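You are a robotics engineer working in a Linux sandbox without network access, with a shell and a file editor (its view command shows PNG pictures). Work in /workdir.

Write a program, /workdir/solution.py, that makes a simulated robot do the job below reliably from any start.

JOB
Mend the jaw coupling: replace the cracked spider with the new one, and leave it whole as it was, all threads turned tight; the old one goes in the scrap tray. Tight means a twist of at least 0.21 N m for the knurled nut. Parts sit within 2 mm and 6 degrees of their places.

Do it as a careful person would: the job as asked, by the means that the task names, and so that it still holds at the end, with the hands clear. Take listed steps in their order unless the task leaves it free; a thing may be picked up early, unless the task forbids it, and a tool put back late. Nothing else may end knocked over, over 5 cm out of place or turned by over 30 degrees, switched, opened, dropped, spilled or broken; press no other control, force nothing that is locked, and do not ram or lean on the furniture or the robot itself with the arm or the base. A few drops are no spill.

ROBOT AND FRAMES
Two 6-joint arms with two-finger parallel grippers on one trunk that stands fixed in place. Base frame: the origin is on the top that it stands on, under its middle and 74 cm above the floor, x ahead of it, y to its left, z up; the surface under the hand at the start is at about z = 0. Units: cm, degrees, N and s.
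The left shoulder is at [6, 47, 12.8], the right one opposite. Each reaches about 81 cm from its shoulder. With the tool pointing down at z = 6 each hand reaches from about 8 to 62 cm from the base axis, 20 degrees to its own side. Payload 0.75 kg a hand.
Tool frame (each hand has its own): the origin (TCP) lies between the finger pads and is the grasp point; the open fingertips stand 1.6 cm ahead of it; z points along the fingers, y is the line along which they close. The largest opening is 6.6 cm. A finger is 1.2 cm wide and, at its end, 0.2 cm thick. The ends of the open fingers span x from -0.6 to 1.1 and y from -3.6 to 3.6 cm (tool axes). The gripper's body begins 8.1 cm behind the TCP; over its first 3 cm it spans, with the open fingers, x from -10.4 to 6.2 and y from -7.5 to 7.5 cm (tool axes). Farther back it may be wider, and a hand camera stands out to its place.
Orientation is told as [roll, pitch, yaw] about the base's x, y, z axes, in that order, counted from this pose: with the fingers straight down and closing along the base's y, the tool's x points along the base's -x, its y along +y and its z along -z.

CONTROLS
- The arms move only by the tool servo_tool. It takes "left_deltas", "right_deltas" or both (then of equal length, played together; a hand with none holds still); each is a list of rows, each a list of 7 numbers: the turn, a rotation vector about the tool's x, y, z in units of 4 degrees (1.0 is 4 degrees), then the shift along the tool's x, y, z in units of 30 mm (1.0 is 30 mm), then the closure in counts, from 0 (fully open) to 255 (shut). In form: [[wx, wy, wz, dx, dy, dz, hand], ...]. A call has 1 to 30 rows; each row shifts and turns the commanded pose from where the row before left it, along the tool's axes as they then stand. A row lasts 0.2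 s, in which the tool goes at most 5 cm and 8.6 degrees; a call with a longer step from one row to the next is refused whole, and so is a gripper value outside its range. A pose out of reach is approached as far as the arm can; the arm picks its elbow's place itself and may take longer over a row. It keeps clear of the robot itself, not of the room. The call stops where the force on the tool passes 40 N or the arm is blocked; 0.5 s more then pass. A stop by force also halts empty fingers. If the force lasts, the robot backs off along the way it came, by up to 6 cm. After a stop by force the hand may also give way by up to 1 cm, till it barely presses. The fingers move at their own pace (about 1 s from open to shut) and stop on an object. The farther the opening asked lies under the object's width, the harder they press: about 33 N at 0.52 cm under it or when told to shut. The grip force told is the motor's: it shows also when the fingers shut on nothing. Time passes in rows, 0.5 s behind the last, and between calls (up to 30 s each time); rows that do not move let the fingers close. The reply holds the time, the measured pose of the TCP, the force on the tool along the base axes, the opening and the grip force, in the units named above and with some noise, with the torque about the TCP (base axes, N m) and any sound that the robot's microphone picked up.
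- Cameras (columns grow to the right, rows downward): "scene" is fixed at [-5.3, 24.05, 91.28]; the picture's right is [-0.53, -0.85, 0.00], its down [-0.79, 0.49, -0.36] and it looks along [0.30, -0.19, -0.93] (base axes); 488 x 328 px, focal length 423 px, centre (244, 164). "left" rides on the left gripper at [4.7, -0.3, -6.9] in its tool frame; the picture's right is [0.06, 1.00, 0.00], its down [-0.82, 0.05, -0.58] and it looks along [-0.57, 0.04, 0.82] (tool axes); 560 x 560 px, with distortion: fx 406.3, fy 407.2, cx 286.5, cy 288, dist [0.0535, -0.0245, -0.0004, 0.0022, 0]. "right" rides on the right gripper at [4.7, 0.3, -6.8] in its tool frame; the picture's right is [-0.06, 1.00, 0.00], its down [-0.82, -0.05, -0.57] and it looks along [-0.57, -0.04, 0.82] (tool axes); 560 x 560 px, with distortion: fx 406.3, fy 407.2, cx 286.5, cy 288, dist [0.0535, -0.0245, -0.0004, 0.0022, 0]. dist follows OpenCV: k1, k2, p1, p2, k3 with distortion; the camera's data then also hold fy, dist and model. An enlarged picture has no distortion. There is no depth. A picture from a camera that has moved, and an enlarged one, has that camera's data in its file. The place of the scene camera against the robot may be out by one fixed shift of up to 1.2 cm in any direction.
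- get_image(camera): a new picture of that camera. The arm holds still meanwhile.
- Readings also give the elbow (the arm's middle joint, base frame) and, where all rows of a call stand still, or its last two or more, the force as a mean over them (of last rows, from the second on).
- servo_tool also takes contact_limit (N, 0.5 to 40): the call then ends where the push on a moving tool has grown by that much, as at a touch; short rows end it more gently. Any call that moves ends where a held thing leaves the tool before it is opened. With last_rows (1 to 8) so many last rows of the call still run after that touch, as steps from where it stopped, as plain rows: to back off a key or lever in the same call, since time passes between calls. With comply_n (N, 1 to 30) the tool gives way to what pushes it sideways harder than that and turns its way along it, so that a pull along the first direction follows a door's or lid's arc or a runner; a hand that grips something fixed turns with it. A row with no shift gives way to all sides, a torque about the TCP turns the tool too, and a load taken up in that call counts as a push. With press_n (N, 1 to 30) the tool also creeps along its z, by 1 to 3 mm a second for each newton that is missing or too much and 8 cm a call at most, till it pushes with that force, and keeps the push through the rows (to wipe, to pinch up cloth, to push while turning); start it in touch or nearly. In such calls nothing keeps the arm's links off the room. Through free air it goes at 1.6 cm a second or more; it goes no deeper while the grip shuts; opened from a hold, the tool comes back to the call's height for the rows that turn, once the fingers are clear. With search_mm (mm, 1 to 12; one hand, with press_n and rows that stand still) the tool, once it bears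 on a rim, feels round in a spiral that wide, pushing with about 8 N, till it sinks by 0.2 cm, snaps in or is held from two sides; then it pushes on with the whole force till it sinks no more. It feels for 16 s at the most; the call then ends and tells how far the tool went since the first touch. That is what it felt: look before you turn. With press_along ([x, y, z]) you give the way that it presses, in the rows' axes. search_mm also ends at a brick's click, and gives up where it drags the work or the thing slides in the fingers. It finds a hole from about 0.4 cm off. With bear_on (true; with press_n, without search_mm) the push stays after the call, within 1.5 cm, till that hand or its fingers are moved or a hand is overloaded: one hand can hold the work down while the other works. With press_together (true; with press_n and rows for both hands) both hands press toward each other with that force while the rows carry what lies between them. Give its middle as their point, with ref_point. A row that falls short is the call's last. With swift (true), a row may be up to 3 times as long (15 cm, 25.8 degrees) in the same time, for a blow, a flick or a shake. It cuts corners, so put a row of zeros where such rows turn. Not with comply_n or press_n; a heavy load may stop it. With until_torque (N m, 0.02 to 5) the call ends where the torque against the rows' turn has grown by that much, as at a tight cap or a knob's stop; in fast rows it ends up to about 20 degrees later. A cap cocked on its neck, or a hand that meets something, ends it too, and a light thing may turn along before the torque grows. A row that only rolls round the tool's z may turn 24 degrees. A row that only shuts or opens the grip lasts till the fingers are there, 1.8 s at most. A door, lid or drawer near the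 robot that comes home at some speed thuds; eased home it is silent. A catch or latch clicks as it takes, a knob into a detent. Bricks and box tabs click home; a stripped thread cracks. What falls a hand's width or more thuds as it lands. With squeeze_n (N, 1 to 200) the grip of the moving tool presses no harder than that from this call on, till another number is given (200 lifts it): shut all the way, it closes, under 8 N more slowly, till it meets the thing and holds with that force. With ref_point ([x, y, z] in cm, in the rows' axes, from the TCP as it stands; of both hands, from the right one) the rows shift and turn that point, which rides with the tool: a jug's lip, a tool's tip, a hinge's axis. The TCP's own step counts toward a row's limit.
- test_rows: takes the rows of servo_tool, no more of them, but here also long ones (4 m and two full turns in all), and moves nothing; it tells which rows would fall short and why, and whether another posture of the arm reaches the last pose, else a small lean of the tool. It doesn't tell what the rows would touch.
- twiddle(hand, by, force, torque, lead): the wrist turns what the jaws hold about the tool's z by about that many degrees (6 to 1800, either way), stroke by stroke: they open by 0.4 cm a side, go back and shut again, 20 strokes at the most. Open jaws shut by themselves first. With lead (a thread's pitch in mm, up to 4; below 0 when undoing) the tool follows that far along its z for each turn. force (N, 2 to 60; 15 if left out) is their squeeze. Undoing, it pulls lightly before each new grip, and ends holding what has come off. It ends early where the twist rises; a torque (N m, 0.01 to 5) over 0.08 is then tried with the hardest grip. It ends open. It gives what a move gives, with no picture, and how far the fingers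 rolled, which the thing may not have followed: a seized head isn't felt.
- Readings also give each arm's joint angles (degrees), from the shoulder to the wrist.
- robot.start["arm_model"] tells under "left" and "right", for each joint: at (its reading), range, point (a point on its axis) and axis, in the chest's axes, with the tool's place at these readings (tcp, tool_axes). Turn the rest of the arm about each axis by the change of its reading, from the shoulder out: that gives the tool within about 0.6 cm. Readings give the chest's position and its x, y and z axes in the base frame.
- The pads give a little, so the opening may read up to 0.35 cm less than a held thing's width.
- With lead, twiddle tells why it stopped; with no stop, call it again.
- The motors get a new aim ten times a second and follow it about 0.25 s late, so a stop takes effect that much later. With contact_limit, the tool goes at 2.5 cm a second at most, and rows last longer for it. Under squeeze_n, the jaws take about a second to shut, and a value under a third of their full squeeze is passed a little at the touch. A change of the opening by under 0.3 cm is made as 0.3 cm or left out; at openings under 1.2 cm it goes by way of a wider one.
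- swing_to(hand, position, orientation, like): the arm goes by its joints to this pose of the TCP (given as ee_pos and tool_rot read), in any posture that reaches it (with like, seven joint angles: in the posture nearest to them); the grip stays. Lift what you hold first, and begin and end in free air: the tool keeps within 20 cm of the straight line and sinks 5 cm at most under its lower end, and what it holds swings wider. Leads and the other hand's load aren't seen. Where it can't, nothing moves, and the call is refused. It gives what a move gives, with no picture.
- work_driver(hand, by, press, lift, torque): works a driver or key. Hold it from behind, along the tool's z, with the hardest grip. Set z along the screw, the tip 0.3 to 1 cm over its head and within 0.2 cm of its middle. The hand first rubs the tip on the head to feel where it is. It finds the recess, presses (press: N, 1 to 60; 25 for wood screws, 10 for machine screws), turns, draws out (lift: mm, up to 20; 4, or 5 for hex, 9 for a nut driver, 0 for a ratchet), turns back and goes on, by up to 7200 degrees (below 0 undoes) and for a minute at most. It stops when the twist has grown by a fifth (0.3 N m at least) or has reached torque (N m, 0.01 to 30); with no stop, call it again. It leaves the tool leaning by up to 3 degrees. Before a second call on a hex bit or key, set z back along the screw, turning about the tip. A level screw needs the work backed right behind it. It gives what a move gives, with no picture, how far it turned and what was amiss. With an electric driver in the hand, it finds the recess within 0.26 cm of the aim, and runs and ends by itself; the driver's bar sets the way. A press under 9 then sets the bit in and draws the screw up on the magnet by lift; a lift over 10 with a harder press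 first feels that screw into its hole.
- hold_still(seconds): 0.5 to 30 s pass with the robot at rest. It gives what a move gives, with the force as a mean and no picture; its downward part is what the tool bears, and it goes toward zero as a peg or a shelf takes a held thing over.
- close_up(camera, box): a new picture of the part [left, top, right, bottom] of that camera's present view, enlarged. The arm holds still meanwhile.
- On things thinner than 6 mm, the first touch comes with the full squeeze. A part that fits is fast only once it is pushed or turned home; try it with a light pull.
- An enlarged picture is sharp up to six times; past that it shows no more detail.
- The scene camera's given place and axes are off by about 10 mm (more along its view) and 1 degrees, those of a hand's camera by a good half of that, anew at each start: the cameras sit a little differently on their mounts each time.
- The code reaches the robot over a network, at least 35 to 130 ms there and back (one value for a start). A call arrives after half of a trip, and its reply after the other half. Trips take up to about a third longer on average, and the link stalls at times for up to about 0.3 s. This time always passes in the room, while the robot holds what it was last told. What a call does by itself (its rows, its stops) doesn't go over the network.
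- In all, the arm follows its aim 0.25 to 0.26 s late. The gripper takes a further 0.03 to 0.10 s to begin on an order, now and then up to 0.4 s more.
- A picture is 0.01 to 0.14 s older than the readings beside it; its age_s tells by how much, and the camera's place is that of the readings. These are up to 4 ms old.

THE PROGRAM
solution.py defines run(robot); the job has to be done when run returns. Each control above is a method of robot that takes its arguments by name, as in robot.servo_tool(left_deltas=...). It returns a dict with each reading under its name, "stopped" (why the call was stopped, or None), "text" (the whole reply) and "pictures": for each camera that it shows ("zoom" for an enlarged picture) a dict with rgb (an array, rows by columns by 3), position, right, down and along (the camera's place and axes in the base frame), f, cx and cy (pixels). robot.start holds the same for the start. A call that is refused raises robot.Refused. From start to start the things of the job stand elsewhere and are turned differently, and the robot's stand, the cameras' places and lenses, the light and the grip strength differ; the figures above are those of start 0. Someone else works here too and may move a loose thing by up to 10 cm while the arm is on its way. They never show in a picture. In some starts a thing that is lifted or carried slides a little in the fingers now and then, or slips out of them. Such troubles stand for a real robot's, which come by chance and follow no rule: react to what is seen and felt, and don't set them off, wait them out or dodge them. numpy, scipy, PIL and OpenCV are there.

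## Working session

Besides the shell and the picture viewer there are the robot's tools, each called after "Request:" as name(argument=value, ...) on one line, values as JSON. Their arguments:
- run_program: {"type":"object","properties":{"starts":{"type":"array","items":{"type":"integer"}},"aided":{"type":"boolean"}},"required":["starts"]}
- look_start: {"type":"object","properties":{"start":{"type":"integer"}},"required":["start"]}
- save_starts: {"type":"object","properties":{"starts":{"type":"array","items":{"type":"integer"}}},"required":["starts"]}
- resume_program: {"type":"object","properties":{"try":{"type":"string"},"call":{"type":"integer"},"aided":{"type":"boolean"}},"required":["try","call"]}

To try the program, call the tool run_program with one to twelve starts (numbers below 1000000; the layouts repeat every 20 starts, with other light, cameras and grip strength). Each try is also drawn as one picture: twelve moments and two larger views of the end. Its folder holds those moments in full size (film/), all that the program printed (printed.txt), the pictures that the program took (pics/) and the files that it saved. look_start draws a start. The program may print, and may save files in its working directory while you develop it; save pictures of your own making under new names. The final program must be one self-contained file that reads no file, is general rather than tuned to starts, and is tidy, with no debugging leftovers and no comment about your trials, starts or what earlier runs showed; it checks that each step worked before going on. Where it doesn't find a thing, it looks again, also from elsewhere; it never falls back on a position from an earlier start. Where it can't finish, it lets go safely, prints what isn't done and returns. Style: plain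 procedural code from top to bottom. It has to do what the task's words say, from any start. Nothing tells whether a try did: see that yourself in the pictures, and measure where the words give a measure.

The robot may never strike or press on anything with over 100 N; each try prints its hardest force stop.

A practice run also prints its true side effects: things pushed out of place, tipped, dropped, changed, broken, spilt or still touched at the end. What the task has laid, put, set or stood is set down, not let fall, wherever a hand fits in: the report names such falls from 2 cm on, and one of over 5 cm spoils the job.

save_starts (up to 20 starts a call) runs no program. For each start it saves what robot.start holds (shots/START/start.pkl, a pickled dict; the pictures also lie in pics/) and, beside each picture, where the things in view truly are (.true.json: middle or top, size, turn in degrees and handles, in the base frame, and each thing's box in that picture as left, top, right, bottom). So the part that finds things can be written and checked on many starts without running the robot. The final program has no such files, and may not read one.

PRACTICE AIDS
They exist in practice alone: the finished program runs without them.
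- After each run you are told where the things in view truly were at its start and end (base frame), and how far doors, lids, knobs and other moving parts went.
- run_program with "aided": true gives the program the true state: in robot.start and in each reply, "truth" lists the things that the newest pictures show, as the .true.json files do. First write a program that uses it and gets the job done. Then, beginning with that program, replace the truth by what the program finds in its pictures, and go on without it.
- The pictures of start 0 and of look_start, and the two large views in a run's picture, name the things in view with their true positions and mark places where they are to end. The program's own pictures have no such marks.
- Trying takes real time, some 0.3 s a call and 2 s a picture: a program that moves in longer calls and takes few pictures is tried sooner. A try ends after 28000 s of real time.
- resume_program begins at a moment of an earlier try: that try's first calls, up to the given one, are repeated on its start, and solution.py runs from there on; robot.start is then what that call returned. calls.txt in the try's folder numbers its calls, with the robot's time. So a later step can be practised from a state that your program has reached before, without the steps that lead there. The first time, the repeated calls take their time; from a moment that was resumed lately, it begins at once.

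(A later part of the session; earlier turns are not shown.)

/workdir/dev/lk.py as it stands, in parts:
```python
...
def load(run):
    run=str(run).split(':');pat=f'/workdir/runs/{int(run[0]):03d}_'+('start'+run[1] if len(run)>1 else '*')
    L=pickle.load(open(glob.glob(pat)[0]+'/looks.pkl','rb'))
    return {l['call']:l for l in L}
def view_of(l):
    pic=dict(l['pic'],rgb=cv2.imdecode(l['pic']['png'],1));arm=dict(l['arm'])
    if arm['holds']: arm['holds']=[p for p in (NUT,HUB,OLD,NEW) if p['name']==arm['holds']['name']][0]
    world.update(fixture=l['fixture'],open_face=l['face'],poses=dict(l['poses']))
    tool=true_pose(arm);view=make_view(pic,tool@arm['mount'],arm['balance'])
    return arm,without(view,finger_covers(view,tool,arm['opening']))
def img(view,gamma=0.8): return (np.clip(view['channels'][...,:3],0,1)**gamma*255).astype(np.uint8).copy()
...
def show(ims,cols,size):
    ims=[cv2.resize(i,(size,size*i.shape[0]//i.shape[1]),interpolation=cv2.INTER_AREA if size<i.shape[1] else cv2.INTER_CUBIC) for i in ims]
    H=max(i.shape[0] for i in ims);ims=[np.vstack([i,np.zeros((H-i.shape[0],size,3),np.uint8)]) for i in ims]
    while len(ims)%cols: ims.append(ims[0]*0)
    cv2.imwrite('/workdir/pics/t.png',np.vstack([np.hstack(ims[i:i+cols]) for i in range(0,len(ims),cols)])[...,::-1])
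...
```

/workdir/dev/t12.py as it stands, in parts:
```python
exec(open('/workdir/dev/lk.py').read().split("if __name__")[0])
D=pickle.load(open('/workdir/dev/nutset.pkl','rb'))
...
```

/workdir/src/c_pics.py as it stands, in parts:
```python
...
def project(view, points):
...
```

```bash
cd /workdir && cat src/f_task.py
```

```text
# ---------------------------------------------------------------- choosing arm, place and turn

def at_coupling():
    return world["fixture"][:3, 3]


def by_nearness(point):
    return sorted(world["arms"], key=lambda arm: apart(arm["shoulder"], point))


def stretch(arm, point):
    """How far out a place is for an arm; the coupling counts for more, as it is high."""
    return apart(arm["shoulder"], point) - (0 if apart(point, world["fixture"][:3, 3]) < 1.5 else 3.5)


def arm_for(source, target):
    """The arm that best reaches both places, or else the first."""
    best = min(world["arms"], key=lambda arm: max(stretch(arm, source), stretch(arm, target)))
    if max(stretch(best, source), stretch(best, target)) < 57.3:
        return best
    return by_nearness(source)[0]


def lean_for(arm, *places):
    """A far place is reached with the fingers leaning outward."""
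    return float(np.clip(max(2.5 * (stretch(arm, place) - 50) * (stretch(arm, place) < 58) for place in places), 0, 18))


def box_points(half_x, half_y, z, spacing=1.5):
    xs, ys = [np.linspace(-half, half, int(2 * half / spacing) + 2) for half in (half_x, half_y)]
    return np.array([(x, y, z) for x in xs for y in ys])


def obstacles(part):
    """Points on the tops of everything that the hand must keep clear of."""
    fixture, rim = world["fixture"], box_points(*TRAY_HALF, TRAY_RIM)
    points = [world["tall"] + [0, 0, 30], ring(5.0, 30), apply(fixture, ring(2.9, STUD_TOP)),
              apply(fixture, box_points(BLOCK_HALF, BLOCK_HALF, BLOCK_TOP)),
              apply(fixture, box_points(PLATE_HALF, PLATE_HALF, PLATE_TOP)),
              apply(world["poses"]["tray"], rim[(np.abs(rim[:, :2]) == TRAY_HALF).any(1)])]
    for other in (NUT, HUB, OLD, NEW):
        if other is not part and other["name"] in world["poses"]:
            points.append(apply(world["poses"][other["name"]], ring(other["radius"], 0, 12)))
    return np.vstack(points)


def roomiest(arm, part, hands):
    """Of those poses of the hand, the one that keeps best clear and turns the wrist least."""
    things = obstacles(part)
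    if apart(hands[0][:3, 3], world["fixture"][:3, 3]) < 1.5:
        things = things[things[:, 2] > 20]
    hull = np.vstack([box_points(8.3, 7.5, -8.1, 3.0) - [2.1, 0, 0], box_points(2.5, 3, -4.5, 3.0) + [5.5, 0, 0]]
                     + [[(x, side * y, z)] * 4 for side in (1, -1) for x in (-0.6, 1.1)
                        for y, z in ((3.6, 1.6), (4.9, -1.5), (6.5, -4.5))])

    def cost(hand):
        points = apply(hand, hull)
        gaps = np.where(things[:, 2] > points[:, 2:] - 0.3, apart(points[:, None], things), 9).min(1)
        twist = abs(wrap(yaw_of(hand) - bearing(arm, hand[:3, 3])))
        high = shift(z=3) @ hand
        return ((np.maximum(2.5 - gaps, 0) ** 2).sum() + (twist / 60) ** 2 + 100 * (twist > 160)
                + 20 * apart(within_reach(arm, high)[:3, 3], high[:3, 3]))

    return min(hands, key=cost)


def free_spot(part, arms):
    """A bare place near the coupling that those arms reach."""
    room = cv2.distanceTransform(np.uint8(world["free"]), cv2.DIST_L2, 5)
    things = obstacles(part)
    gaps = apart(CELLS[:, :, None], things)
    to_fixture = apart(CELLS, world["fixture"][:3, 3])
    shortfalls = [5.5 - room, 6.5 - gaps.min(2), 11 - gaps[:, :, things[:, 2] > 20].min(2), 14.5 - to_fixture]
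    for arm in arms:
        out = apart(CELLS, arm["shoulder"])
        shortfalls += [out - (50 if len(arms) == 1 else 55), 28 - out, 3 * (out - 59)]
    cost = to_fixture + sum((np.maximum(shortfall, 0) * 2) ** 2 for shortfall in shortfalls)
    return CELLS.reshape(-1, 3)[cost.argmin()]


# ---------------------------------------------------------------- picking up and setting down

def grasp_pose(part, M, yaw, lean):
    """The hand on a part, about at that yaw; a spider is taken by two opposite legs."""
    twist = yaw - heading(M[:3, 0])
    if part["legs"]:
        twist -= wrap(twist - 30, 60)
    return M @ hand_pose((0, 0, 0.009 * lean - part["grip"]), twist, lean) @ shift(-0.2, 0, -1.0)


def guesses(part):
    """Where the part was last seen, then the shaft if it was near, then all that looks like it."""
    last = world["poses"].get(part["name"])
    turned = np.eye(4) if last is None else frame(upright(last)[:3, :3])
    if last is not None:
        yield last if on_shaft(last) else shift(last[0, 3], last[1, 3], min(last[2, 3], part["height"] + 1)) @ turned
        if apart(last[:3, 3], world["fixture"][:3, 3]) < 8:
            yield shift(*world["fixture"][:2, 3], part["seat"]) @ turned
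    for view in lookouts():
        for M in blobs(view, part["colour"], part["radius"], part["height"], 0.0 if part is HUB else part["height"])[:2]:
            yield M @ turned


def hover_over(part, target):
    """Find a part and stop over it, with the arm that suits the way to the target."""
    for guess in guesses(part):
        for _ in range(4):
            arm = use(arm_for(guess[:3, 3], target))
            arm["lean"] = lean_for(arm, guess[:3, 3], target)
            yaws = bearing(arm, guess[:3, 3]) + np.arange(-180, 180, 15)
            hand = roomiest(arm, part, [grasp_pose(part, upright(guess), yaw, arm["lean"]) for yaw in yaws])
            travel(arm, shift(z=3.5 if on_shaft(guess) else 6.5) @ hand)
            M = see_part(arm, part, guess)
            if M is None:
                break
            turned_by = wrap(heading(M[:3, 0]) - heading(guess[:3, 0]), 60)
            if apart(M[:3, 3], guess[:3, 3]) < 2 and abs(turned_by) < 10:
                return arm, M
            guess = M
    raise Unfinished(f"the {part['name']} is nowhere to be seen")


def pick_up(arm, part, M):
    yaw = yaw_of(true_pose(arm))
    for above in (part["grip"] + 1.4, 0, 0, 0):
        goal = shift(z=above) @ grasp_pose(part, M, yaw, arm["lean"])
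        if above == 0 and true_pose(arm)[2, 3] > goal[2, 3] + 1:
            settle(arm, shift(z=true_pose(arm)[2, 3] - goal[2, 3]) @ goal, 0.15)
            if not climb(arm, goal[:3, 3], step=0.7):
                raise Mishap(f"the fingers met something beside the {part['name']}")
        settle(arm, goal, 0.2 if above else 0.1)
        seen = see_part(arm, part, M)
        if seen is None or apart(seen[:3, 3], M[:3, 3]) > 1.5:
            raise Mishap(f"the {part['name']} is no longer where it was")
        M = seen
        error = difference(true_pose(arm), grasp_pose(part, M, yaw, arm["lean"]))
        if above == 0 and np.linalg.norm(error[3:] * [1, 1, 0.6]) < 0.15:
            break
    grip(arm, part)
    if part["legs"]:
        M = M @ turn("z", 60 * round((yaw_of(true_pose(arm)) + 90 - heading(M[:3, 0])) / 60))
    arm["holds"], arm["in_hand"] = part, inverse(true_pose(arm)) @ M
    arm["in_hand"][1, 3] = 0
    if not on_shaft(M):
        move(arm, shift(z=4) @ true_pose(arm), pace=1.0)
    elif not lift_to(arm, STUD_TOP + part["height"] + 0.8):
        let_go(arm)
        raise Mishap(f"the {part['name']} does not come off")


def grip(arm, part):
    set_opening(arm, 0, part["squeeze"])
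    if not -0.45 - 0.1 * part["legs"] < arm["opening"] - 2 * part["radius"] < 0.25:
        raise Mishap(f"the fingers did not close properly on the {part['name']}")


def lift_to(arm, top):
    """Draw the held part up the shaft till its top is that high."""
    return climb(arm, true_pose(arm)[:3, 3] + [0, 0, top - held_pose(arm)[2, 3]], give=1.6, slack=0.1)


def let_go(arm):
    """Open the fingers and draw them up out of the way."""
    part, arm["holds"] = arm["holds"], None
    if part:
        world["poses"][part["name"]] = upright(true_pose(arm) @ arm["in_hand"])
    set_opening(arm, WIDE_OPEN)
    if true_pose(arm)[2, 3] < 15:
        move(arm, shift(z=3) @ true_pose(arm), pace=1.0)


def holding_at(arm, point, yaw):
    """The pose of the hand that has the held part upright at a point, with that yaw of its own."""
    return shift(*point) @ turn("z", yaw) @ inverse(arm["in_hand"])


def held_pose(arm):
    return true_pose(arm) @ arm["in_hand"]


def set_down(arm, place, floor=0.0):
    """Lower the held part till it stands, and let go. Tells whether the place was free."""
    part = arm["holds"]
    rest = np.r_[place[:2], floor + part["height"]]
    hand = roomiest(arm, part, [holding_at(arm, rest, yaw) for yaw in range(0, 360, 15)])
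    yaw = heading((hand @ arm["in_hand"])[:3, 0])
    travel(arm, shift(z=4) @ hand)
    see_in_hand(arm)
    settle(arm, holding_at(arm, rest + [0, 0, 3.5], yaw), 0.2)
    if climb(arm, holding_at(arm, rest + [0, 0, 0.7], yaw)[:3, 3], slack=0.1):
        climb(arm, holding_at(arm, rest - [0, 0, 0.8], yaw)[:3, 3], give=0.35, step=0.25, slack=1.0)
    if held_pose(arm)[2, 3] > rest[2] + 1.1:
        move(arm, shift(z=4) @ true_pose(arm))
        return False
    let_go(arm)
    return True


def put_aside(arm, arms):
    """Set the held part down on the bare table, in reach of those arms."""
    for _ in range(4):
        spot = free_spot(arm["holds"], arms)
        if set_down(arm, spot):
            return
        world["free"] &= apart(CELLS, spot) > 3
    raise Unfinished(f"there is no free place for the {arm['holds']['name']}")


def put_in_tray(arm):
    for _ in range(5):
        tray = world["poses"]["tray"]
        yaw = bearing(arm, tray[:3, 3])
        travel(arm, hand_pose(apply(shift(*tray[:2, 3]) @ turn("z", yaw), [-5, 0, 14]), yaw))
        seen, _ = see_tray(see_in_hand(arm), tray)
        if seen is None:
            break
        world["poses"]["tray"] = seen
        if stretch(arm, seen[:3, 3]) > 57.3:
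            return put_aside(arm, world["arms"])
        if apart(seen[:3, 3], tray[:3, 3]) < 2.5 and set_down(arm, seen[:3, 3], TRAY_FLOOR):
            return
    put_aside(arm, [arm])
    find_tray()


def measure_at_shaft(arm):
    """Where the held part is against the fixture, from one picture that shows both."""
    view, part = see_in_hand(arm), arm["holds"]
    anchor(arm, without(view, [silhouette(view, held_pose(arm), part["radius"] + 0.1, part["height"])]),
           world["open_face"])
    return held_pose(arm)


def centre_over_stud(arm, point, yaw):
    """Bring the held part to a point over the stud, looking until it is there."""
    for _ in range(4):
        settle(arm, holding_at(arm, point, yaw))
        held = measure_at_shaft(arm)
        if apart(held[:3, 3], point) < 0.1 and tilt_of(held) < 1.0:
            return


def put_on_shaft(arm):
    """Slide the held part down the shaft, turning it a little where its jaws or legs do not mesh."""
    part = arm["holds"]
    axis = world["fixture"][:3, 3]
    seat_yaw = world["slot_yaw"] if part["legs"] else heading(world["fixture"][:3, 0])
    period, twists, meshes_at = {
        NUT["name"]: (10, [], NUT_SEAT + THREAD_LENGTH),
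        HUB["name"]: (120, sorted(range(-60, 61, 5), key=abs), SPIDER_SEAT + HUB["height"]),
    }.get(part["name"], (60, sorted(range(-28, 33, 4), key=abs), JAW_TOP + NEW["height"]))
    clear, entry = STUD_TOP + part["height"] + 0.8, STUD_TOP + part["bore"] + 0.4
    yaw = min(seat_yaw + np.arange(0, 360, period),
              key=lambda yaw: abs(wrap(yaw_of(holding_at(arm, axis, yaw)) - bearing(arm, axis))))

    def lower_to(top, aside, yaw, **options):
        return climb(arm, holding_at(arm, axis + aside + [0, 0, top], yaw)[:3, 3], **options)

    travel(arm, holding_at(arm, axis + [0, 0, clear + 0.7], yaw))
    measure_at_shaft(arm)
    settle(arm, holding_at(arm, axis + [0, 0, clear], yaw), 0.15)
    for aside in np.vstack([np.zeros((2, 3)), ring(0.13, 0, 5), ring(0.26, 0, 7)]):
        centre_over_stud(arm, axis + aside + [0, 0, entry], yaw)
        lower_to(max(entry - 1.4, meshes_at), aside, yaw, give=0.9, step=0.35)
        if measure_at_shaft(arm)[2, 3] < entry - 0.8:
            break
        lift_to(arm, entry)
    else:
        lift_to(arm, clear)
        put_aside(arm, [arm])
        raise Mishap(f"the {part['name']} does not go over the stud")
    for twist in twists:
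        lower_to(min(meshes_at + 0.35, held_pose(arm)[2, 3]), np.zeros(3), yaw, give=1.2, slack=0.06)
        held = measure_at_shaft(arm)
        nudge(arm, difference(true_pose(arm), holding_at(arm, held[:3, 3], yaw + twist)))
        lower_to(part["seat"] - 0.4, np.zeros(3), yaw + twist, give=0.7, step=0.4, slack=0.08)
        if measure_at_shaft(arm)[2, 3] < part["seat"] + 0.45:
            break
        lift_to(arm, meshes_at + 0.3)
    else:
        lower_to(meshes_at - 0.5, np.zeros(3), yaw, step=0.3, slack=0.08)
    let_go(arm)


def carry(arm, part, M, target, deliver):
    """Pick a part up and deliver it. If the arm cannot reach the target, it hands the part on by
    way of the table."""
    pick_up(arm, part, M)
    if stretch(arm, target) < 57.3:
        deliver(arm)
    else:
        put_aside(arm, world["arms"])


def free_hands():
    for arm in world["arms"]:
        if arm["holds"]:
            put_aside(arm, [arm])
        elif arm["closure"] or true_pose(arm)[2, 3] < 15:
            let_go(arm)


# ---------------------------------------------------------------- the nut

def roll(arm, angle, pace=20.0, **options):
    """Turn the wrist alone, counterclockwise as seen from above."""
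    count = int(np.ceil(abs(angle) / pace)) + 1
    return send(arm, [np.array([0, 0, -angle / count / 4, 0, 0, 0])] * count, **options)


def twist_of(arm):
    return wrap(yaw_of(true_pose(arm)) - bearing(arm, arm["read"][:3, 3]))


def wind_back(arm, twist):
    """Open the fingers round the nut, raise them off the hub and turn the wrist to that twist."""
    set_opening(arm, 2 * NUT["radius"] + 1.8)
    rise = NUT_SEAT + 1.4 - true_pose(arm)[2, 3]
    if rise > 0:
        nudge(arm, np.array([0, 0, 0, 0, 0, rise]))
    for _ in range(3):
        if not roll(arm, twist - twist_of(arm))["stopped"]:
            return
    raise Mishap("the wrist cannot turn round the nut")


def grip_nut(arm, twist):
    """Shut the fingers on the nut, on its axis, with the wrist at that twist. Gives the nut's height."""
    axis, yaw = at_coupling(), bearing(arm, at_coupling()) + twist
    height = world["poses"][NUT["name"]][2, 3]
    from_above = true_pose(arm)[2, 3] > height + 1.9
    if from_above:
        settle(arm, hand_pose(axis + [0, 0, height + 2.4], yaw), 0.15)
    else:
        wind_back(arm, twist)
    M = see_part(arm, NUT, world["poses"][NUT["name"]])
    if M is None or not on_shaft(M):
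        raise Mishap("the nut is not on the stud")
    level = max(M[2, 3] + 0.6, NUT_SEAT + 0.8)
    if from_above:
        settle(arm, hand_pose(axis + [0, 0, height + 2.0], yaw), 0.15)
        if not climb(arm, axis + [0, 0, level + 0.2]):
            raise Mishap("the fingers met something beside the nut")
    settle(arm, hand_pose(axis + [0, 0, level], yaw), 0.1)
    grip(arm, NUT)
    return M[2, 3]


def unscrew(arm):
    for _ in range(12):
        height = grip_nut(arm, -150)
        roll(arm, 300, pace=15)
        if height > NUT_SEAT + THREAD_LENGTH - 0.06:
            break
    wind_back(arm, 0)
    let_go(arm)


def run_down(arm):
    """Turn the nut down its thread, slowly near the end. Tells whether it has come to its seat."""
    for stroke in range(14):
        height = grip_nut(arm, 150)
        near = height < NUT_SEAT + 0.2
        if stroke >= 4 and height > NUT_SEAT + THREAD_LENGTH - 0.1:
            return False
        if height > NUT_SEAT + THREAD_LENGTH - 0.15:
            nudge(arm, np.array([0, 0, 0, 0, 0, -0.15]))
        if roll(arm, -300, pace=5 if near else 12, until_torque=0.12)["stopped"] and near:
            return True
    return False


def feel_twist(arm):
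    """Turn the wrist clockwise by a little. Gives the torque against it."""
    reply = send(arm, [np.array([0, 0, 0.35, 0, 0, 0]), np.zeros(6), np.zeros(6)])
    return -np.dot(reply[arm["side"] + "_torque"], arm["read"][:3, 2])


def tighten(arm):
    """Twist the seated nut with the hardest grip. Gives the most it took, less the wrist's friction."""
    wind_back(arm, 68)
    friction = np.mean([feel_twist(arm) for _ in range(4)][1:])
    grip_nut(arm, 60)
    felt, most, opening = [0.0], 0.0, arm["opening"]
    for _ in range(40):
        felt.append(feel_twist(arm) - friction)
        most = max(most, np.mean(felt[-2:]))
        slipping = arm["opening"] < opening - 0.14 or most > TIGHT and np.mean(felt[-2:]) < most - 0.1
        if most > TIGHTEN_TO or slipping:
            break
    wind_back(arm, 0)
    return most


# ---------------------------------------------------------------- the steps of the job
# Each step looks first. It tells that it is done, or else does a round of work and is called again.

def get_ready():
    for arm in world["arms"]:
        if "mount" not in arm:
            calibrate_camera(arm)
    find_fixture()
    survey()
    for part in (NUT, HUB, OLD):
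        world["poses"][part["name"]] = world["fixture"] @ shift(z=part["seat"])
    world["slot_yaw"] = heading(world["fixture"][:3, 0])
    return True


def take_off(part):
    world["open_face"] = part["rests_on"]
    arm, M = hover_over(part, at_coupling())
    if M[2, 3] < 4.5 and apart(M[:3, 3], at_coupling()) > 9:
        return True
    if part is NUT and on_shaft(M):
        unscrew(arm)
        arm, M = hover_over(part, at_coupling())
    carry(arm, part, M, at_coupling(), lambda arm: put_aside(arm, [arm]))
    return False


def scrap_old_spider():
    arm, M = hover_over(OLD, world["poses"]["tray"][:3, 3])
    if M[2, 3] < TRAY_RIM and share(look(arm), "brass", apply(M, ring(3.5, -OLD["height"]))) > 0.55:
        return True
    if on_shaft(M) and M[2, 3] < JAW_TOP + 1.0:
        world["slot_yaw"] += 30 * round((heading(M[:3, 0]) - world["slot_yaw"]) / 30)
    carry(arm, OLD, M, world["poses"]["tray"][:3, 3], put_in_tray)
    return False


def put_on(part):
    world["open_face"] = part["rests_on"]
    arm, M = hover_over(part, at_coupling())
    if on_shaft(M) and M[2, 3] < part["seat"] + 0.25:
        return True
    carry(arm, part, M, at_coupling(), put_on_shaft)
    return False


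def fasten_nut():
    world["open_face"] = NUT["rests_on"]
    arm, M = hover_over(NUT, at_coupling())
    if not on_shaft(M) or M[2, 3] > NUT_SEAT + THREAD_LENGTH + 0.3 or tilt_of(M) > 6:
        carry(arm, NUT, M, at_coupling(), put_on_shaft)
    elif M[2, 3] < NUT_SEAT + 0.2 and world.get("twist", 0) > TIGHT + 0.04:
        return True
    elif run_down(arm):
        world["twist"] = tighten(arm)
    else:
        unscrew(arm)
        arm, M = hover_over(NUT, at_coupling())
        carry(arm, NUT, M, at_coupling(), put_on_shaft)
    return False


def clear_hands():
    use(None)
    return True


STEPS = [("find the coupling, the tray and the new spider", get_ready),
         ("take off the nut", lambda: take_off(NUT)),
         ("take off the upper hub", lambda: take_off(HUB)),
         ("put the cracked spider in the scrap tray", scrap_old_spider),
         ("put in the new spider", lambda: put_on(NEW)),
         ("put back the upper hub", lambda: put_on(HUB)),
         ("put back the nut and turn it tight", fasten_nut),
         ("make sure that the cracked spider lies in the tray", scrap_old_spider),
         ("draw the hands clear", clear_hands)]


def see_through(step, rounds=12):
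    for _ in range(rounds):
        try:
            if "free" in world:
                free_hands()
            if step():
                return
        except Mishap as mishap:
            print(f"Trying again: {mishap}.")
    raise Unfinished("it did not work in many tries")


def give_up():
    """Set down what is held and draw the hands back, as far as that can be done."""
    for action in (free_hands, free_hands, clear_hands):
        try:
            action()
        except (Mishap, Unfinished, world["robot"].Refused) as trouble:
            print(f"While letting go: {trouble}.")


def run(robot):
    world.clear()
    world.update(robot=robot, poses={})
    world["arms"] = [make_arm("right"), make_arm("left")]
    for number, (_, step) in enumerate(STEPS):
        try:
            see_through(step)
        except (Unfinished, robot.Refused) as trouble:
            print(f"Stopped: {trouble}. Not done: " + "; ".join(words for words, _ in STEPS[number:]) + ".")
            give_up()
            return
    print(f"The coupling is mended. The nut took a twist of {world['twist']:.2f} N m.")
```

```bash
cd /workdir && cat dev/lk.py dev/seg.sh dev/ed.py; for d in runs/019_*; do echo $d; grep -E "Trying|Stopped|!!" $d/printed.txt | cut -c1-200 | head -12; done
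```

```text
"""helpers for offline work on looks.pkl"""
import pickle,time,sys
for f in ('a_head','a_const','b_geom','c_pics','d_motion','e_look','f_task'): exec(open(f'/workdir/src/{f}.py').read())
np.set_printoptions(suppress=True,linewidth=200)
import glob
def load(run):
    run=str(run).split(':');pat=f'/workdir/runs/{int(run[0]):03d}_'+('start'+run[1] if len(run)>1 else '*')
    L=pickle.load(open(glob.glob(pat)[0]+'/looks.pkl','rb'))
    return {l['call']:l for l in L}
def view_of(l):
    pic=dict(l['pic'],rgb=cv2.imdecode(l['pic']['png'],1));arm=dict(l['arm'])
    if arm['holds']: arm['holds']=[p for p in (NUT,HUB,OLD,NEW) if p['name']==arm['holds']['name']][0]
    world.update(fixture=l['fixture'],open_face=l['face'],poses=dict(l['poses']))
    tool=true_pose(arm);view=make_view(pic,tool@arm['mount'],arm['balance'])
    return arm,without(view,finger_covers(view,tool,arm['opening']))
def img(view,gamma=0.8): return (np.clip(view['channels'][...,:3],0,1)**gamma*255).astype(np.uint8).copy()
def draw(view,M,outline_from,im=None,col=(255,0,255)):
    if im is None: im=img(view)
    o=outline_from(apply(inverse(M),view['camera'][:3,3]));uv=project(view,apply(M,o[:,:3]))
    for p,b in zip(uv,sample(view['blind'],uv,1)):
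        if not b: cv2.circle(im,tuple(int(round(x)) for x in p),1,col,-1)
    return im
def show(ims,cols,size):
    ims=[cv2.resize(i,(size,size*i.shape[0]//i.shape[1]),interpolation=cv2.INTER_AREA if size<i.shape[1] else cv2.INTER_CUBIC) for i in ims]
    H=max(i.shape[0] for i in ims);ims=[np.vstack([i,np.zeros((H-i.shape[0],size,3),np.uint8)]) for i in ims]
    while len(ims)%cols: ims.append(ims[0]*0)
    cv2.imwrite('/workdir/pics/t.png',np.vstack([np.hstack(ims[i:i+cols]) for i in range(0,len(ims),cols)])[...,::-1])
def fmt(M): return 'None' if M is None else f"{M[:3,3].round(2)} yaw {heading(M[:3,0]):.1f} tilt {tilt_of(M):.1f}"
if __name__=='__main__':
    L=load(sys.argv[1]);ims=[]
    for c in sys.argv[4:]:
        im=img(view_of(L[int(c)])[1]);cv2.putText(im,c,(5,25),0,0.9,(255,0,255),2);ims.append(im)
    show(ims,int(sys.argv[2]),int(sys.argv[3]))
#!/bin/bash
# seg.sh RUN START FROM TO
d=$(printf "/workdir/runs/%03d_start%s" $1 $2)
awk -v a=$3 -v b=$4 '{ if (match($0,/^\[[0-9]+/)) c=substr($0,2,RLENGTH-1)+0; if (c>=a && c<=b) print }' $d/printed.txt | sed -e "s/; the commanded pose is now the measured one.*//" | cut -c1-${5:-190}
def sub(p,pairs):
    p='/workdir/'+p;s=open(p).read()
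    for a,b in pairs:
        assert s.count(a)>=1,(p,a)
        s=s.replace(a,b)
    open(p,'w').write(s)
def cut(p,a,b,new):
    p='/workdir/'+p;s=open(p).read();i=s.index(a);j=s.index(b,i) if b else len(s)
    open(p,'w').write(s[:i]+new+s[j:])
runs/019_start20
[535 649s]  !! servo_tool stopped in row 16 (left hand): the torque grew by the amount asked; the commanded pose is now the measured one ['stopped in row 16 (left hand): the torque grew by the amount 
runs/019_start22
[140 194s]   !! servo_tool stopped in row 1 (right hand): the held thing left the tool; the commanded pose is now the measured one ['stopped in row 1 (right hand): the held thing left the tool; the co
[141 196s]   !! hold_still None []
Trying again: the nut slipped out of the fingers.
[596 705s]  !! servo_tool stopped in row 18 (right hand): the torque grew by the amount asked; the commanded pose is now the measured one ['stopped in row 18 (right hand): the torque grew by the amoun
runs/019_start23
[530 678s]  !! servo_tool stopped in row 13 (left hand): the torque grew by the amount asked; the commanded pose is now the measured one ['stopped in row 13 (left hand): the torque grew by the amount 
runs/019_start24
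[138 204s]   !! servo_tool stopped in row 1 (right hand): the held thing left the tool; the commanded pose is now the measured one ['stopped in row 1 (right hand): the held thing left the tool; the co
[139 207s]   !! hold_still None []
Trying again: the nut slipped out of the fingers.
[535 688s]  !! servo_tool stopped in row 15 (right hand): the torque grew by the amount asked; the commanded pose is now the measured one ['stopped in row 15 (right hand): the torque grew by the amoun
runs/019_start25
[552 659s]  !! servo_tool stopped in row 11 (right hand): the torque grew by the amount asked; the commanded pose is now the measured one ['stopped in row 11 (right hand): the torque grew by the amoun
[595 704s]  !! servo_tool stopped in row 2 (right hand): the torque grew by the amount asked; the commanded pose is now the measured one ['stopped in row 2 (right hand): the torque grew by the amount 
runs/019_start28
[509 649s]  !! servo_tool stopped in row 13 (right hand): the torque grew by the amount asked; the commanded pose is now the measured one ['stopped in row 13 (right hand): the torque grew by the amoun
runs/019_start29
Trying again: the nut slipped out of the fingers.
[532 665s]  !! servo_tool stopped in row 15 (right hand): the torque grew by the amount asked; the commanded pose is now the measured one ['stopped in row 15 (right hand): the torque grew by the amoun
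runs/019_start33
Trying again: the nut does not come off.
[593 722s]  !! servo_tool stopped in row 13 (right hand): the torque grew by the amount asked; the commanded pose is now the measured one ['stopped in row 13 (right hand): the torque grew by the amoun
runs/019_start34
[147 200s]   !! servo_tool stopped in row 1 (left hand): the held thing left the tool; the commanded pose is now the measured one ['stopped in row 1 (left hand): the held thing left the tool; the comm
[148 203s]   !! hold_still None []
Trying again: the nut slipped out of the fingers.
[575 685s]  !! servo_tool stopped in row 16 (left hand): the torque grew by the amount asked; the commanded pose is now the measured one ['stopped in row 16 (left hand): the torque grew by the amount 
runs/019_start35
Trying again: the new spider is no longer where it was.
[556 647s]  !! servo_tool stopped in row 29 (right hand): the torque grew by the amount asked; the commanded pose is now the measured one ['stopped in row 29 (right hand): the torque grew by the amoun
[628 736s]  !! servo_tool stopped in row 5 (right hand): the torque grew by the amount asked; the commanded pose is now the measured one ['stopped in row 5 (right hand): the torque grew by the amount 
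[669 781s]  !! servo_tool stopped in row 2 (right hand): the torque grew by the amount asked; the commanded pose is now the measured one ['stopped in row 2 (right hand): the torque grew by the amount 
runs/019_start36
[143 209s]   !! servo_tool stopped in row 5 (right hand): the held thing left the tool; the commanded pose is now the measured one ['heard: thud', 'stopped in row 5 (right hand): the held thing left t
[144 212s]   !! hold_still None []
Trying again: the nut slipped out of the fingers.
Trying again: the fingers did not close properly on the nut.
Stopped: it did not work in many tries. Not done: put back the nut and turn it tight; make sure that the cracked spider lies in the tray; draw the hands clear.
runs/019_start39
[363 447s]   !! servo_tool stopped in row 4 (left hand): the held thing left the tool; the commanded pose is now the measured one ['stopped in row 4 (left hand): the held thing left the tool; the comm
[364 450s]   !! hold_still None []
Trying again: the upper hub slipped out of the fingers.
Trying again: the upper hub is no longer where it was.
[507 584s]  !! servo_tool None ["left hand out of reach, approached as far as the arm can: row 1 (row 1: the arm can't take that pose from this posture; short by 0.0 cm and 3.0 degrees)"]
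[608 754s]  !! servo_tool stopped in row 25 (left hand): the torque grew by the amount asked; the commanded pose is now the measured one ['stopped in row 25 (left hand): the torque grew by the amount 
```

```bash
cd /workdir && dev/seg.sh 19 36 120 200 170; ls runs/019_start36 runs/019_start36/film | head -40
```

```text
[120 181s]   settle -> n=3 [ 0.05  0.01 -0.  ] [-0.  -0.1  0.4]
[122 183s]   grip_nut -> 13.05 op 2.81
[123 188s]   roll -> 300 q6 -151.0 op 2.81 T [-0.05, 0.03, -0.02] F [0.6, 0.1, 0.3] at [28.57 -4.75 13.88]
[127 194s]  hover_over nut
[129 195s]   fit_fixture -> q 1.00/1 [28.62 -4.85 12.63] yaw -2.3 tilt 0.6
[129 195s]   see_part -> nut q 0.96/1 [28.55 -4.68 12.95] yaw -2.7 tilt 0.9 TRUE [29.0, -5.0, 12.4] 153.0 0
[129 195s]  hover_over -> right yaw 61 lean 0
[129 195s]  pick_up nut
[131 197s]   settle -> n=2 [ 0.04 -0.03  0.15] [ 0.1 -0.   0.2]
[132 197s]   fit_fixture -> q 0.98/1 [28.56 -4.78 12.58] yaw -2.8 tilt 0.1
[132 197s]   see_part -> nut q 0.97/1 [28.55 -4.69 13.01] yaw -2.7 tilt 0.7 TRUE [29.0, -5.0, 12.4] 153.0 0
[132 197s]   settle -> n=0 [-0.03 -0.04  0.  ] [ 0.2 -0.1  0. ]
[134 200s]   climb -> True n=2 to [28.64 -4.51 13.7 ] at [28.58 -4.7  13.7 ]
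[136 202s]   settle -> n=2 [ 0.02 -0.01  0.1 ] [ 0.2 -0.1 -0. ]
[137 202s]   fit_fixture -> q 0.97/1 [28.52 -4.77 12.6 ] yaw -2.8 tilt 0.0
[137 202s]   see_part -> nut q 0.97/1 [28.55 -4.69 13.02] yaw -2.7 tilt 0.6 TRUE [29.0, -5.0, 12.4] 153.0 0
[142 207s]   climb -> True n=3 to [28.66 -4.43 15.5 ] at [28.6  -4.42 15.42] part [28.47 -4.68 14.52] yaw -2.6 tilt 0.7
[142 207s]  pick_up -> opening 2.83
[142 207s]  free_spot -> [ 31. -19.   0.]
[142 207s]  set_down [ 31. -19.   0.]
[143 209s]   !! servo_tool stopped in row 5 (right hand): the held thing left the tool
[144 212s]   !! hold_still None []
Trying again: the nut slipped out of the fingers.
[145 213s] take_off CKPT
[145 213s]  hover_over nut
[147 215s]   see_part -> nut q 0.85/7 [ 26.33 -16.47   1.38] yaw -21.1 tilt 0.1 TRUE [26.9, -17.0, 0.6] 127.0 180
[151 220s]   see_part -> nut q 0.92/1 [ 26.27 -16.67   1.36] yaw -21.1 tilt 0.3 TRUE [26.9, -17.0, 0.6] 127.0 180
[151 220s]  hover_over -> right yaw -19 lean 0
[153 222s] take_off CKPT
[153 222s]  hover_over upper hub
[157 227s]   fit_fixture -> q 0.94/1 [28.54 -4.79 12.51] yaw -2.5 tilt 0.0
[157 227s]   see_part -> upper hub q 0.89/1 [28.55 -4.78 11.15] yaw -2.7 tilt 0.7 TRUE [29.0, -5.0, 9.4] -90.0 0
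[157 227s]  hover_over -> right yaw 62 lean 0
[157 227s]  pick_up upper hub
[159 229s]   settle -> n=2 [0.03 0.08 0.2 ] [ 0.4 -0.9 -0.2]
[160 229s]   fit_fixture -> q 1.00/1 [28.58 -4.78 12.67] yaw -2.9 tilt 0.1
[160 229s]   see_part -> upper hub q 0.93/1 [28.55 -4.79 11.18] yaw -2.7 tilt 0.3 TRUE [29.0, -5.0, 9.4] -90.0 0
[160 229s]   settle -> n=0 [0.02 0.05 0.  ] [-0.4 -0.4 -0.4]
[163 232s]   climb -> True n=3 to [28.64 -4.62 11.18] at [28.69 -4.56 11.15]
[163 232s]   settle -> n=0 [-0.05 -0.06  0.03] [-0.2 -0.4 -0.4]
[164 232s]   fit_fixture -> q 1.00/1 [28.55 -4.76 12.57] yaw -2.9 tilt 0.1
[164 232s]   see_part -> upper hub q 0.76/14 [28.55 -4.8  11.18] yaw -2.7 tilt 0.4 TRUE [29.0, -5.0, 9.4] -90.0 0
[176 243s]   climb -> True n=10 to [28.63 -4.64 16.77] at [28.86 -4.26 17.08] part [28.77 -4.42 17.15] yaw -2.4 tilt 0.9
[176 243s]  pick_up -> opening 5.27
[176 243s]  free_spot -> [ 34. -18.   0.]
[176 243s]  set_down [ 34. -18.   0.]
[179 247s]   see_in_hand -> q 0.82/1 op 5.27 [ 0.21  0.   -0.02] at [ 33.92 -18.04   8.37] yaw -15.1 tilt 2.4 TRUE [34.3, -18.2, 6.6] -102.0 2
[181 248s]   settle -> n=2 [ 0.03 -0.01  0.1 ] [ 0.3 -0.5 -0.5]
[186 252s]   climb -> True n=5 to [ 34.14 -17.84   4.12] at [ 34.16 -17.76   4.2 ] part [ 34.02 -17.92   4.22] yaw -14.8 tilt 0.6
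[191 256s]   climb -> False n=5 to [ 34.14 -17.84   2.62] at [ 34.01 -17.9    3.39] part [ 33.87 -18.06   3.42] yaw -14.9 tilt 0.9
[195 261s] take_off CKPT
[195 261s]  hover_over upper hub
[197 262s]   see_part -> upper hub q 0.85/1 [ 33.87 -18.05   3.45] yaw -14.9 tilt 0.6 TRUE [34.3, -18.3, 1.7] -102.0 0
[197 262s]  hover_over -> right yaw 46 lean 0
[199 264s] hover_over cracked spider
runs/019_start36:
calls.txt
ckpt_1043.pkl
ckpt_1080.pkl
ckpt_1379.pkl
ckpt_1400.pkl
ckpt_145.pkl
ckpt_153.pkl
ckpt_1715.pkl
ckpt_1734.pkl
ckpt_195.pkl
ckpt_2058.pkl
ckpt_2083.pkl
ckpt_2392.pkl
ckpt_2413.pkl
ckpt_255.pkl
ckpt_2715.pkl
ckpt_272.pkl
ckpt_3016.pkl
ckpt_3038.pkl
ckpt_307.pkl
ckpt_311.pkl
ckpt_327.pkl
ckpt_3328.pkl
ckpt_3355.pkl
ckpt_358.pkl
ckpt_36.pkl
ckpt_3668.pkl
ckpt_3687.pkl
ckpt_374.pkl
ckpt_395.pkl
ckpt_3986.pkl
ckpt_4004.pkl
ckpt_697.pkl
ckpt_725.pkl
film
film.png
looks.pkl
pics
printed.txt
```

```bash
cd /workdir && grep -n "see_part -> nut" runs/019_start36/printed.txt | sed -n 10,24p | cut -c1-150; echo; grep -n "see_part -> nut" runs/019_start23/printed.txt | sed -n 8,20p | cut -c1-150
```

```text
63:[129 195s]   see_part -> nut q 0.96/1 [28.55 -4.68 12.95] yaw -2.7 tilt 0.9 TRUE [29.0, -5.0, 12.4] 153.0 0
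68:[132 197s]   see_part -> nut q 0.97/1 [28.55 -4.69 13.01] yaw -2.7 tilt 0.7 TRUE [29.0, -5.0, 12.4] 153.0 0
73:[137 202s]   see_part -> nut q 0.97/1 [28.55 -4.69 13.02] yaw -2.7 tilt 0.6 TRUE [29.0, -5.0, 12.4] 153.0 0
83:[147 215s]   see_part -> nut q 0.85/7 [ 26.33 -16.47   1.38] yaw -21.1 tilt 0.1 TRUE [26.9, -17.0, 0.6] 127.0 180
84:[151 220s]   see_part -> nut q 0.92/1 [ 26.27 -16.67   1.36] yaw -21.1 tilt 0.3 TRUE [26.9, -17.0, 0.6] 127.0 180
216:[363 425s]  see_part -> nut q 0.91/1 [ 26.29 -16.65   1.34] yaw -21.1 tilt 0.6 TRUE [26.9, -17.0, 0.6] 127.0 180
220:[366 428s]  see_part -> nut q 0.83/1 [ 26.42 -16.66   1.27] yaw -21.1 tilt 0.6 TRUE [26.9, -17.0, 0.6] 127.0 180
224:[371 431s]  see_part -> nut q 0.76/15 [ 26.49 -16.65   1.22] yaw -21.1 tilt 1.0 TRUE [26.9, -17.0, 0.6] 127.0 180
242:[395 454s]  see_part -> nut q 0.92/1 [28.55 -4.76 12.23] yaw 58.1 tilt 0.4 TRUE [29.0, -5.0, 11.7] -151.0 180
247:[400 461s]  see_part -> nut q 0.98/1 [28.5  -4.82 12.25] yaw 58.1 tilt 0.4 TRUE [29.0, -5.0, 11.7] -151.0 180
254:[415 489s]  see_part -> nut q 0.98/1 [28.54 -4.8  12.26] yaw 58.1 tilt 0.6 TRUE [29.0, -5.0, 11.7] -90.0 180
259:[426 513s]  see_part -> nut q 0.98/1 [28.46 -4.79 12.23] yaw 58.1 tilt 0.6 TRUE [29.0, -5.0, 11.7] -28.0 180
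264:[438 539s]  see_part -> nut q 0.99/1 [28.48 -4.78 12.26] yaw 58.1 tilt 0.7 TRUE [29.0, -5.0, 11.7] 32.0 180
269:[448 567s]  see_part -> nut q 0.98/1 [28.46 -4.74 12.26] yaw 58.1 tilt 0.7 TRUE [29.0, -5.0, 11.7] 95.0 180
274:[459 596s]  see_part -> nut q 0.98/1 [28.55 -4.78 12.27] yaw 58.1 tilt 0.9 TRUE [29.0, -5.0, 11.7] 156.0 180

53:[109 168s]   see_part -> nut q 1.00/1 [29.2   0.79 12.91] yaw -0.4 tilt 0.8 TRUE [29.0, 0.0, 12.3] -95.0 0
58:[118 183s]   see_part -> nut q 0.98/1 [29.21  0.79 13.02] yaw -0.4 tilt 0.7 TRUE [29.0, 0.0, 12.4] -155.0 0
64:[129 200s]   see_part -> nut q 0.97/1 [29.21  0.78 13.02] yaw -0.4 tilt 0.8 TRUE [29.0, 0.0, 12.4] 144.0 0
69:[131 201s]   see_part -> nut q 0.94/1 [29.2   0.81 13.09] yaw -0.4 tilt 1.7 TRUE [29.0, 0.0, 12.4] 144.0 0
74:[140 208s]   see_part -> nut q 0.81/1 [29.2   0.81 13.08] yaw -0.4 tilt 1.6 TRUE [29.0, 0.0, 12.4] 144.0 0
85:[165 235s]   see_part -> nut q 0.86/1 [16.05  6.32  1.35] yaw -31.5 tilt 0.5 TRUE [15.7, 5.4, 0.6] 114.0 0
217:[394 471s]  see_part -> nut q 0.86/1 [16.06  6.29  1.38] yaw -31.5 tilt 0.6 TRUE [15.7, 5.4, 0.6] 114.0 0
221:[396 474s]  see_part -> nut q 0.85/1 [16.05  6.22  1.3 ] yaw -31.5 tilt 0.5 TRUE [15.7, 5.4, 0.6] 114.0 0
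225:[403 480s]  see_part -> nut q 0.86/1 [16.02  6.22  1.28] yaw -31.5 tilt 0.5 TRUE [15.7, 5.4, 0.6] 114.0 0
247:[435 510s]  see_part -> nut q 0.98/1 [29.23  0.73 13.03] yaw -0.4 tilt 0.7 TRUE [29.0, 0.0, 12.4] 147.0 0
252:[439 516s]  see_part -> nut q 0.77/1 [29.24  0.81 12.98] yaw -0.4 tilt 0.8 TRUE [29.0, 0.0, 12.4] 147.0 0
259:[456 540s]  see_part -> nut q 0.68/11 [29.23  0.8  12.9 ] yaw -0.4 tilt 1.0 TRUE [29.0, 0.0, 12.3] -153.0 0
264:[466 558s]  see_part -> nut q 0.70/11 [29.24  0.82 12.77] yaw -0.4 tilt 1.0 TRUE [29.0, 0.0, 12.2] -92.0 0
```

```bash
cd /workdir && cat > dev/crop.py <<'E'
"""crop.py cols size RUN:START:CALL ... : crops around the result"""
exec(open('/workdir/dev/lk.py').read().split("if __name__")[0])
ims=[];cache={}
for a in sys.argv[4:]:
    r,s,c=a.split(':')
    if (r,s) not in cache: cache[r,s]=load(r+':'+s)
    l=cache[r,s][int(c)];arm,v=view_of(l);M=l.get('result'); M=l['guess'] if M is None else M
    u=project(v,M[:3,3])[0];d=np.linalg.norm(M[:3,3]-v['camera'][:3,3]);h=int(406*float(sys.argv[3])/d)
    im=np.pad(img(v),((400,400),(400,400),(0,0)));im=im[int(u[1])+400-h:int(u[1])+400+h,int(u[0])+400-h:int(u[0])+400+h]
    im=cv2.resize(im,(int(sys.argv[2]),)*2,interpolation=cv2.INTER_CUBIC);cv2.putText(im,a,(5,20),0,0.6,(255,0,255),2);ims.append(im)
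show(ims,int(sys.argv[1]),int(sys.argv[2]))
E
rm -f pics/t.png; python dev/crop.py 4 280 2.4 19:36:363 19:36:366 19:36:371 19:36:415 19:23:394 19:23:396 19:23:403 19:23:456
```

```text
(no output)
```

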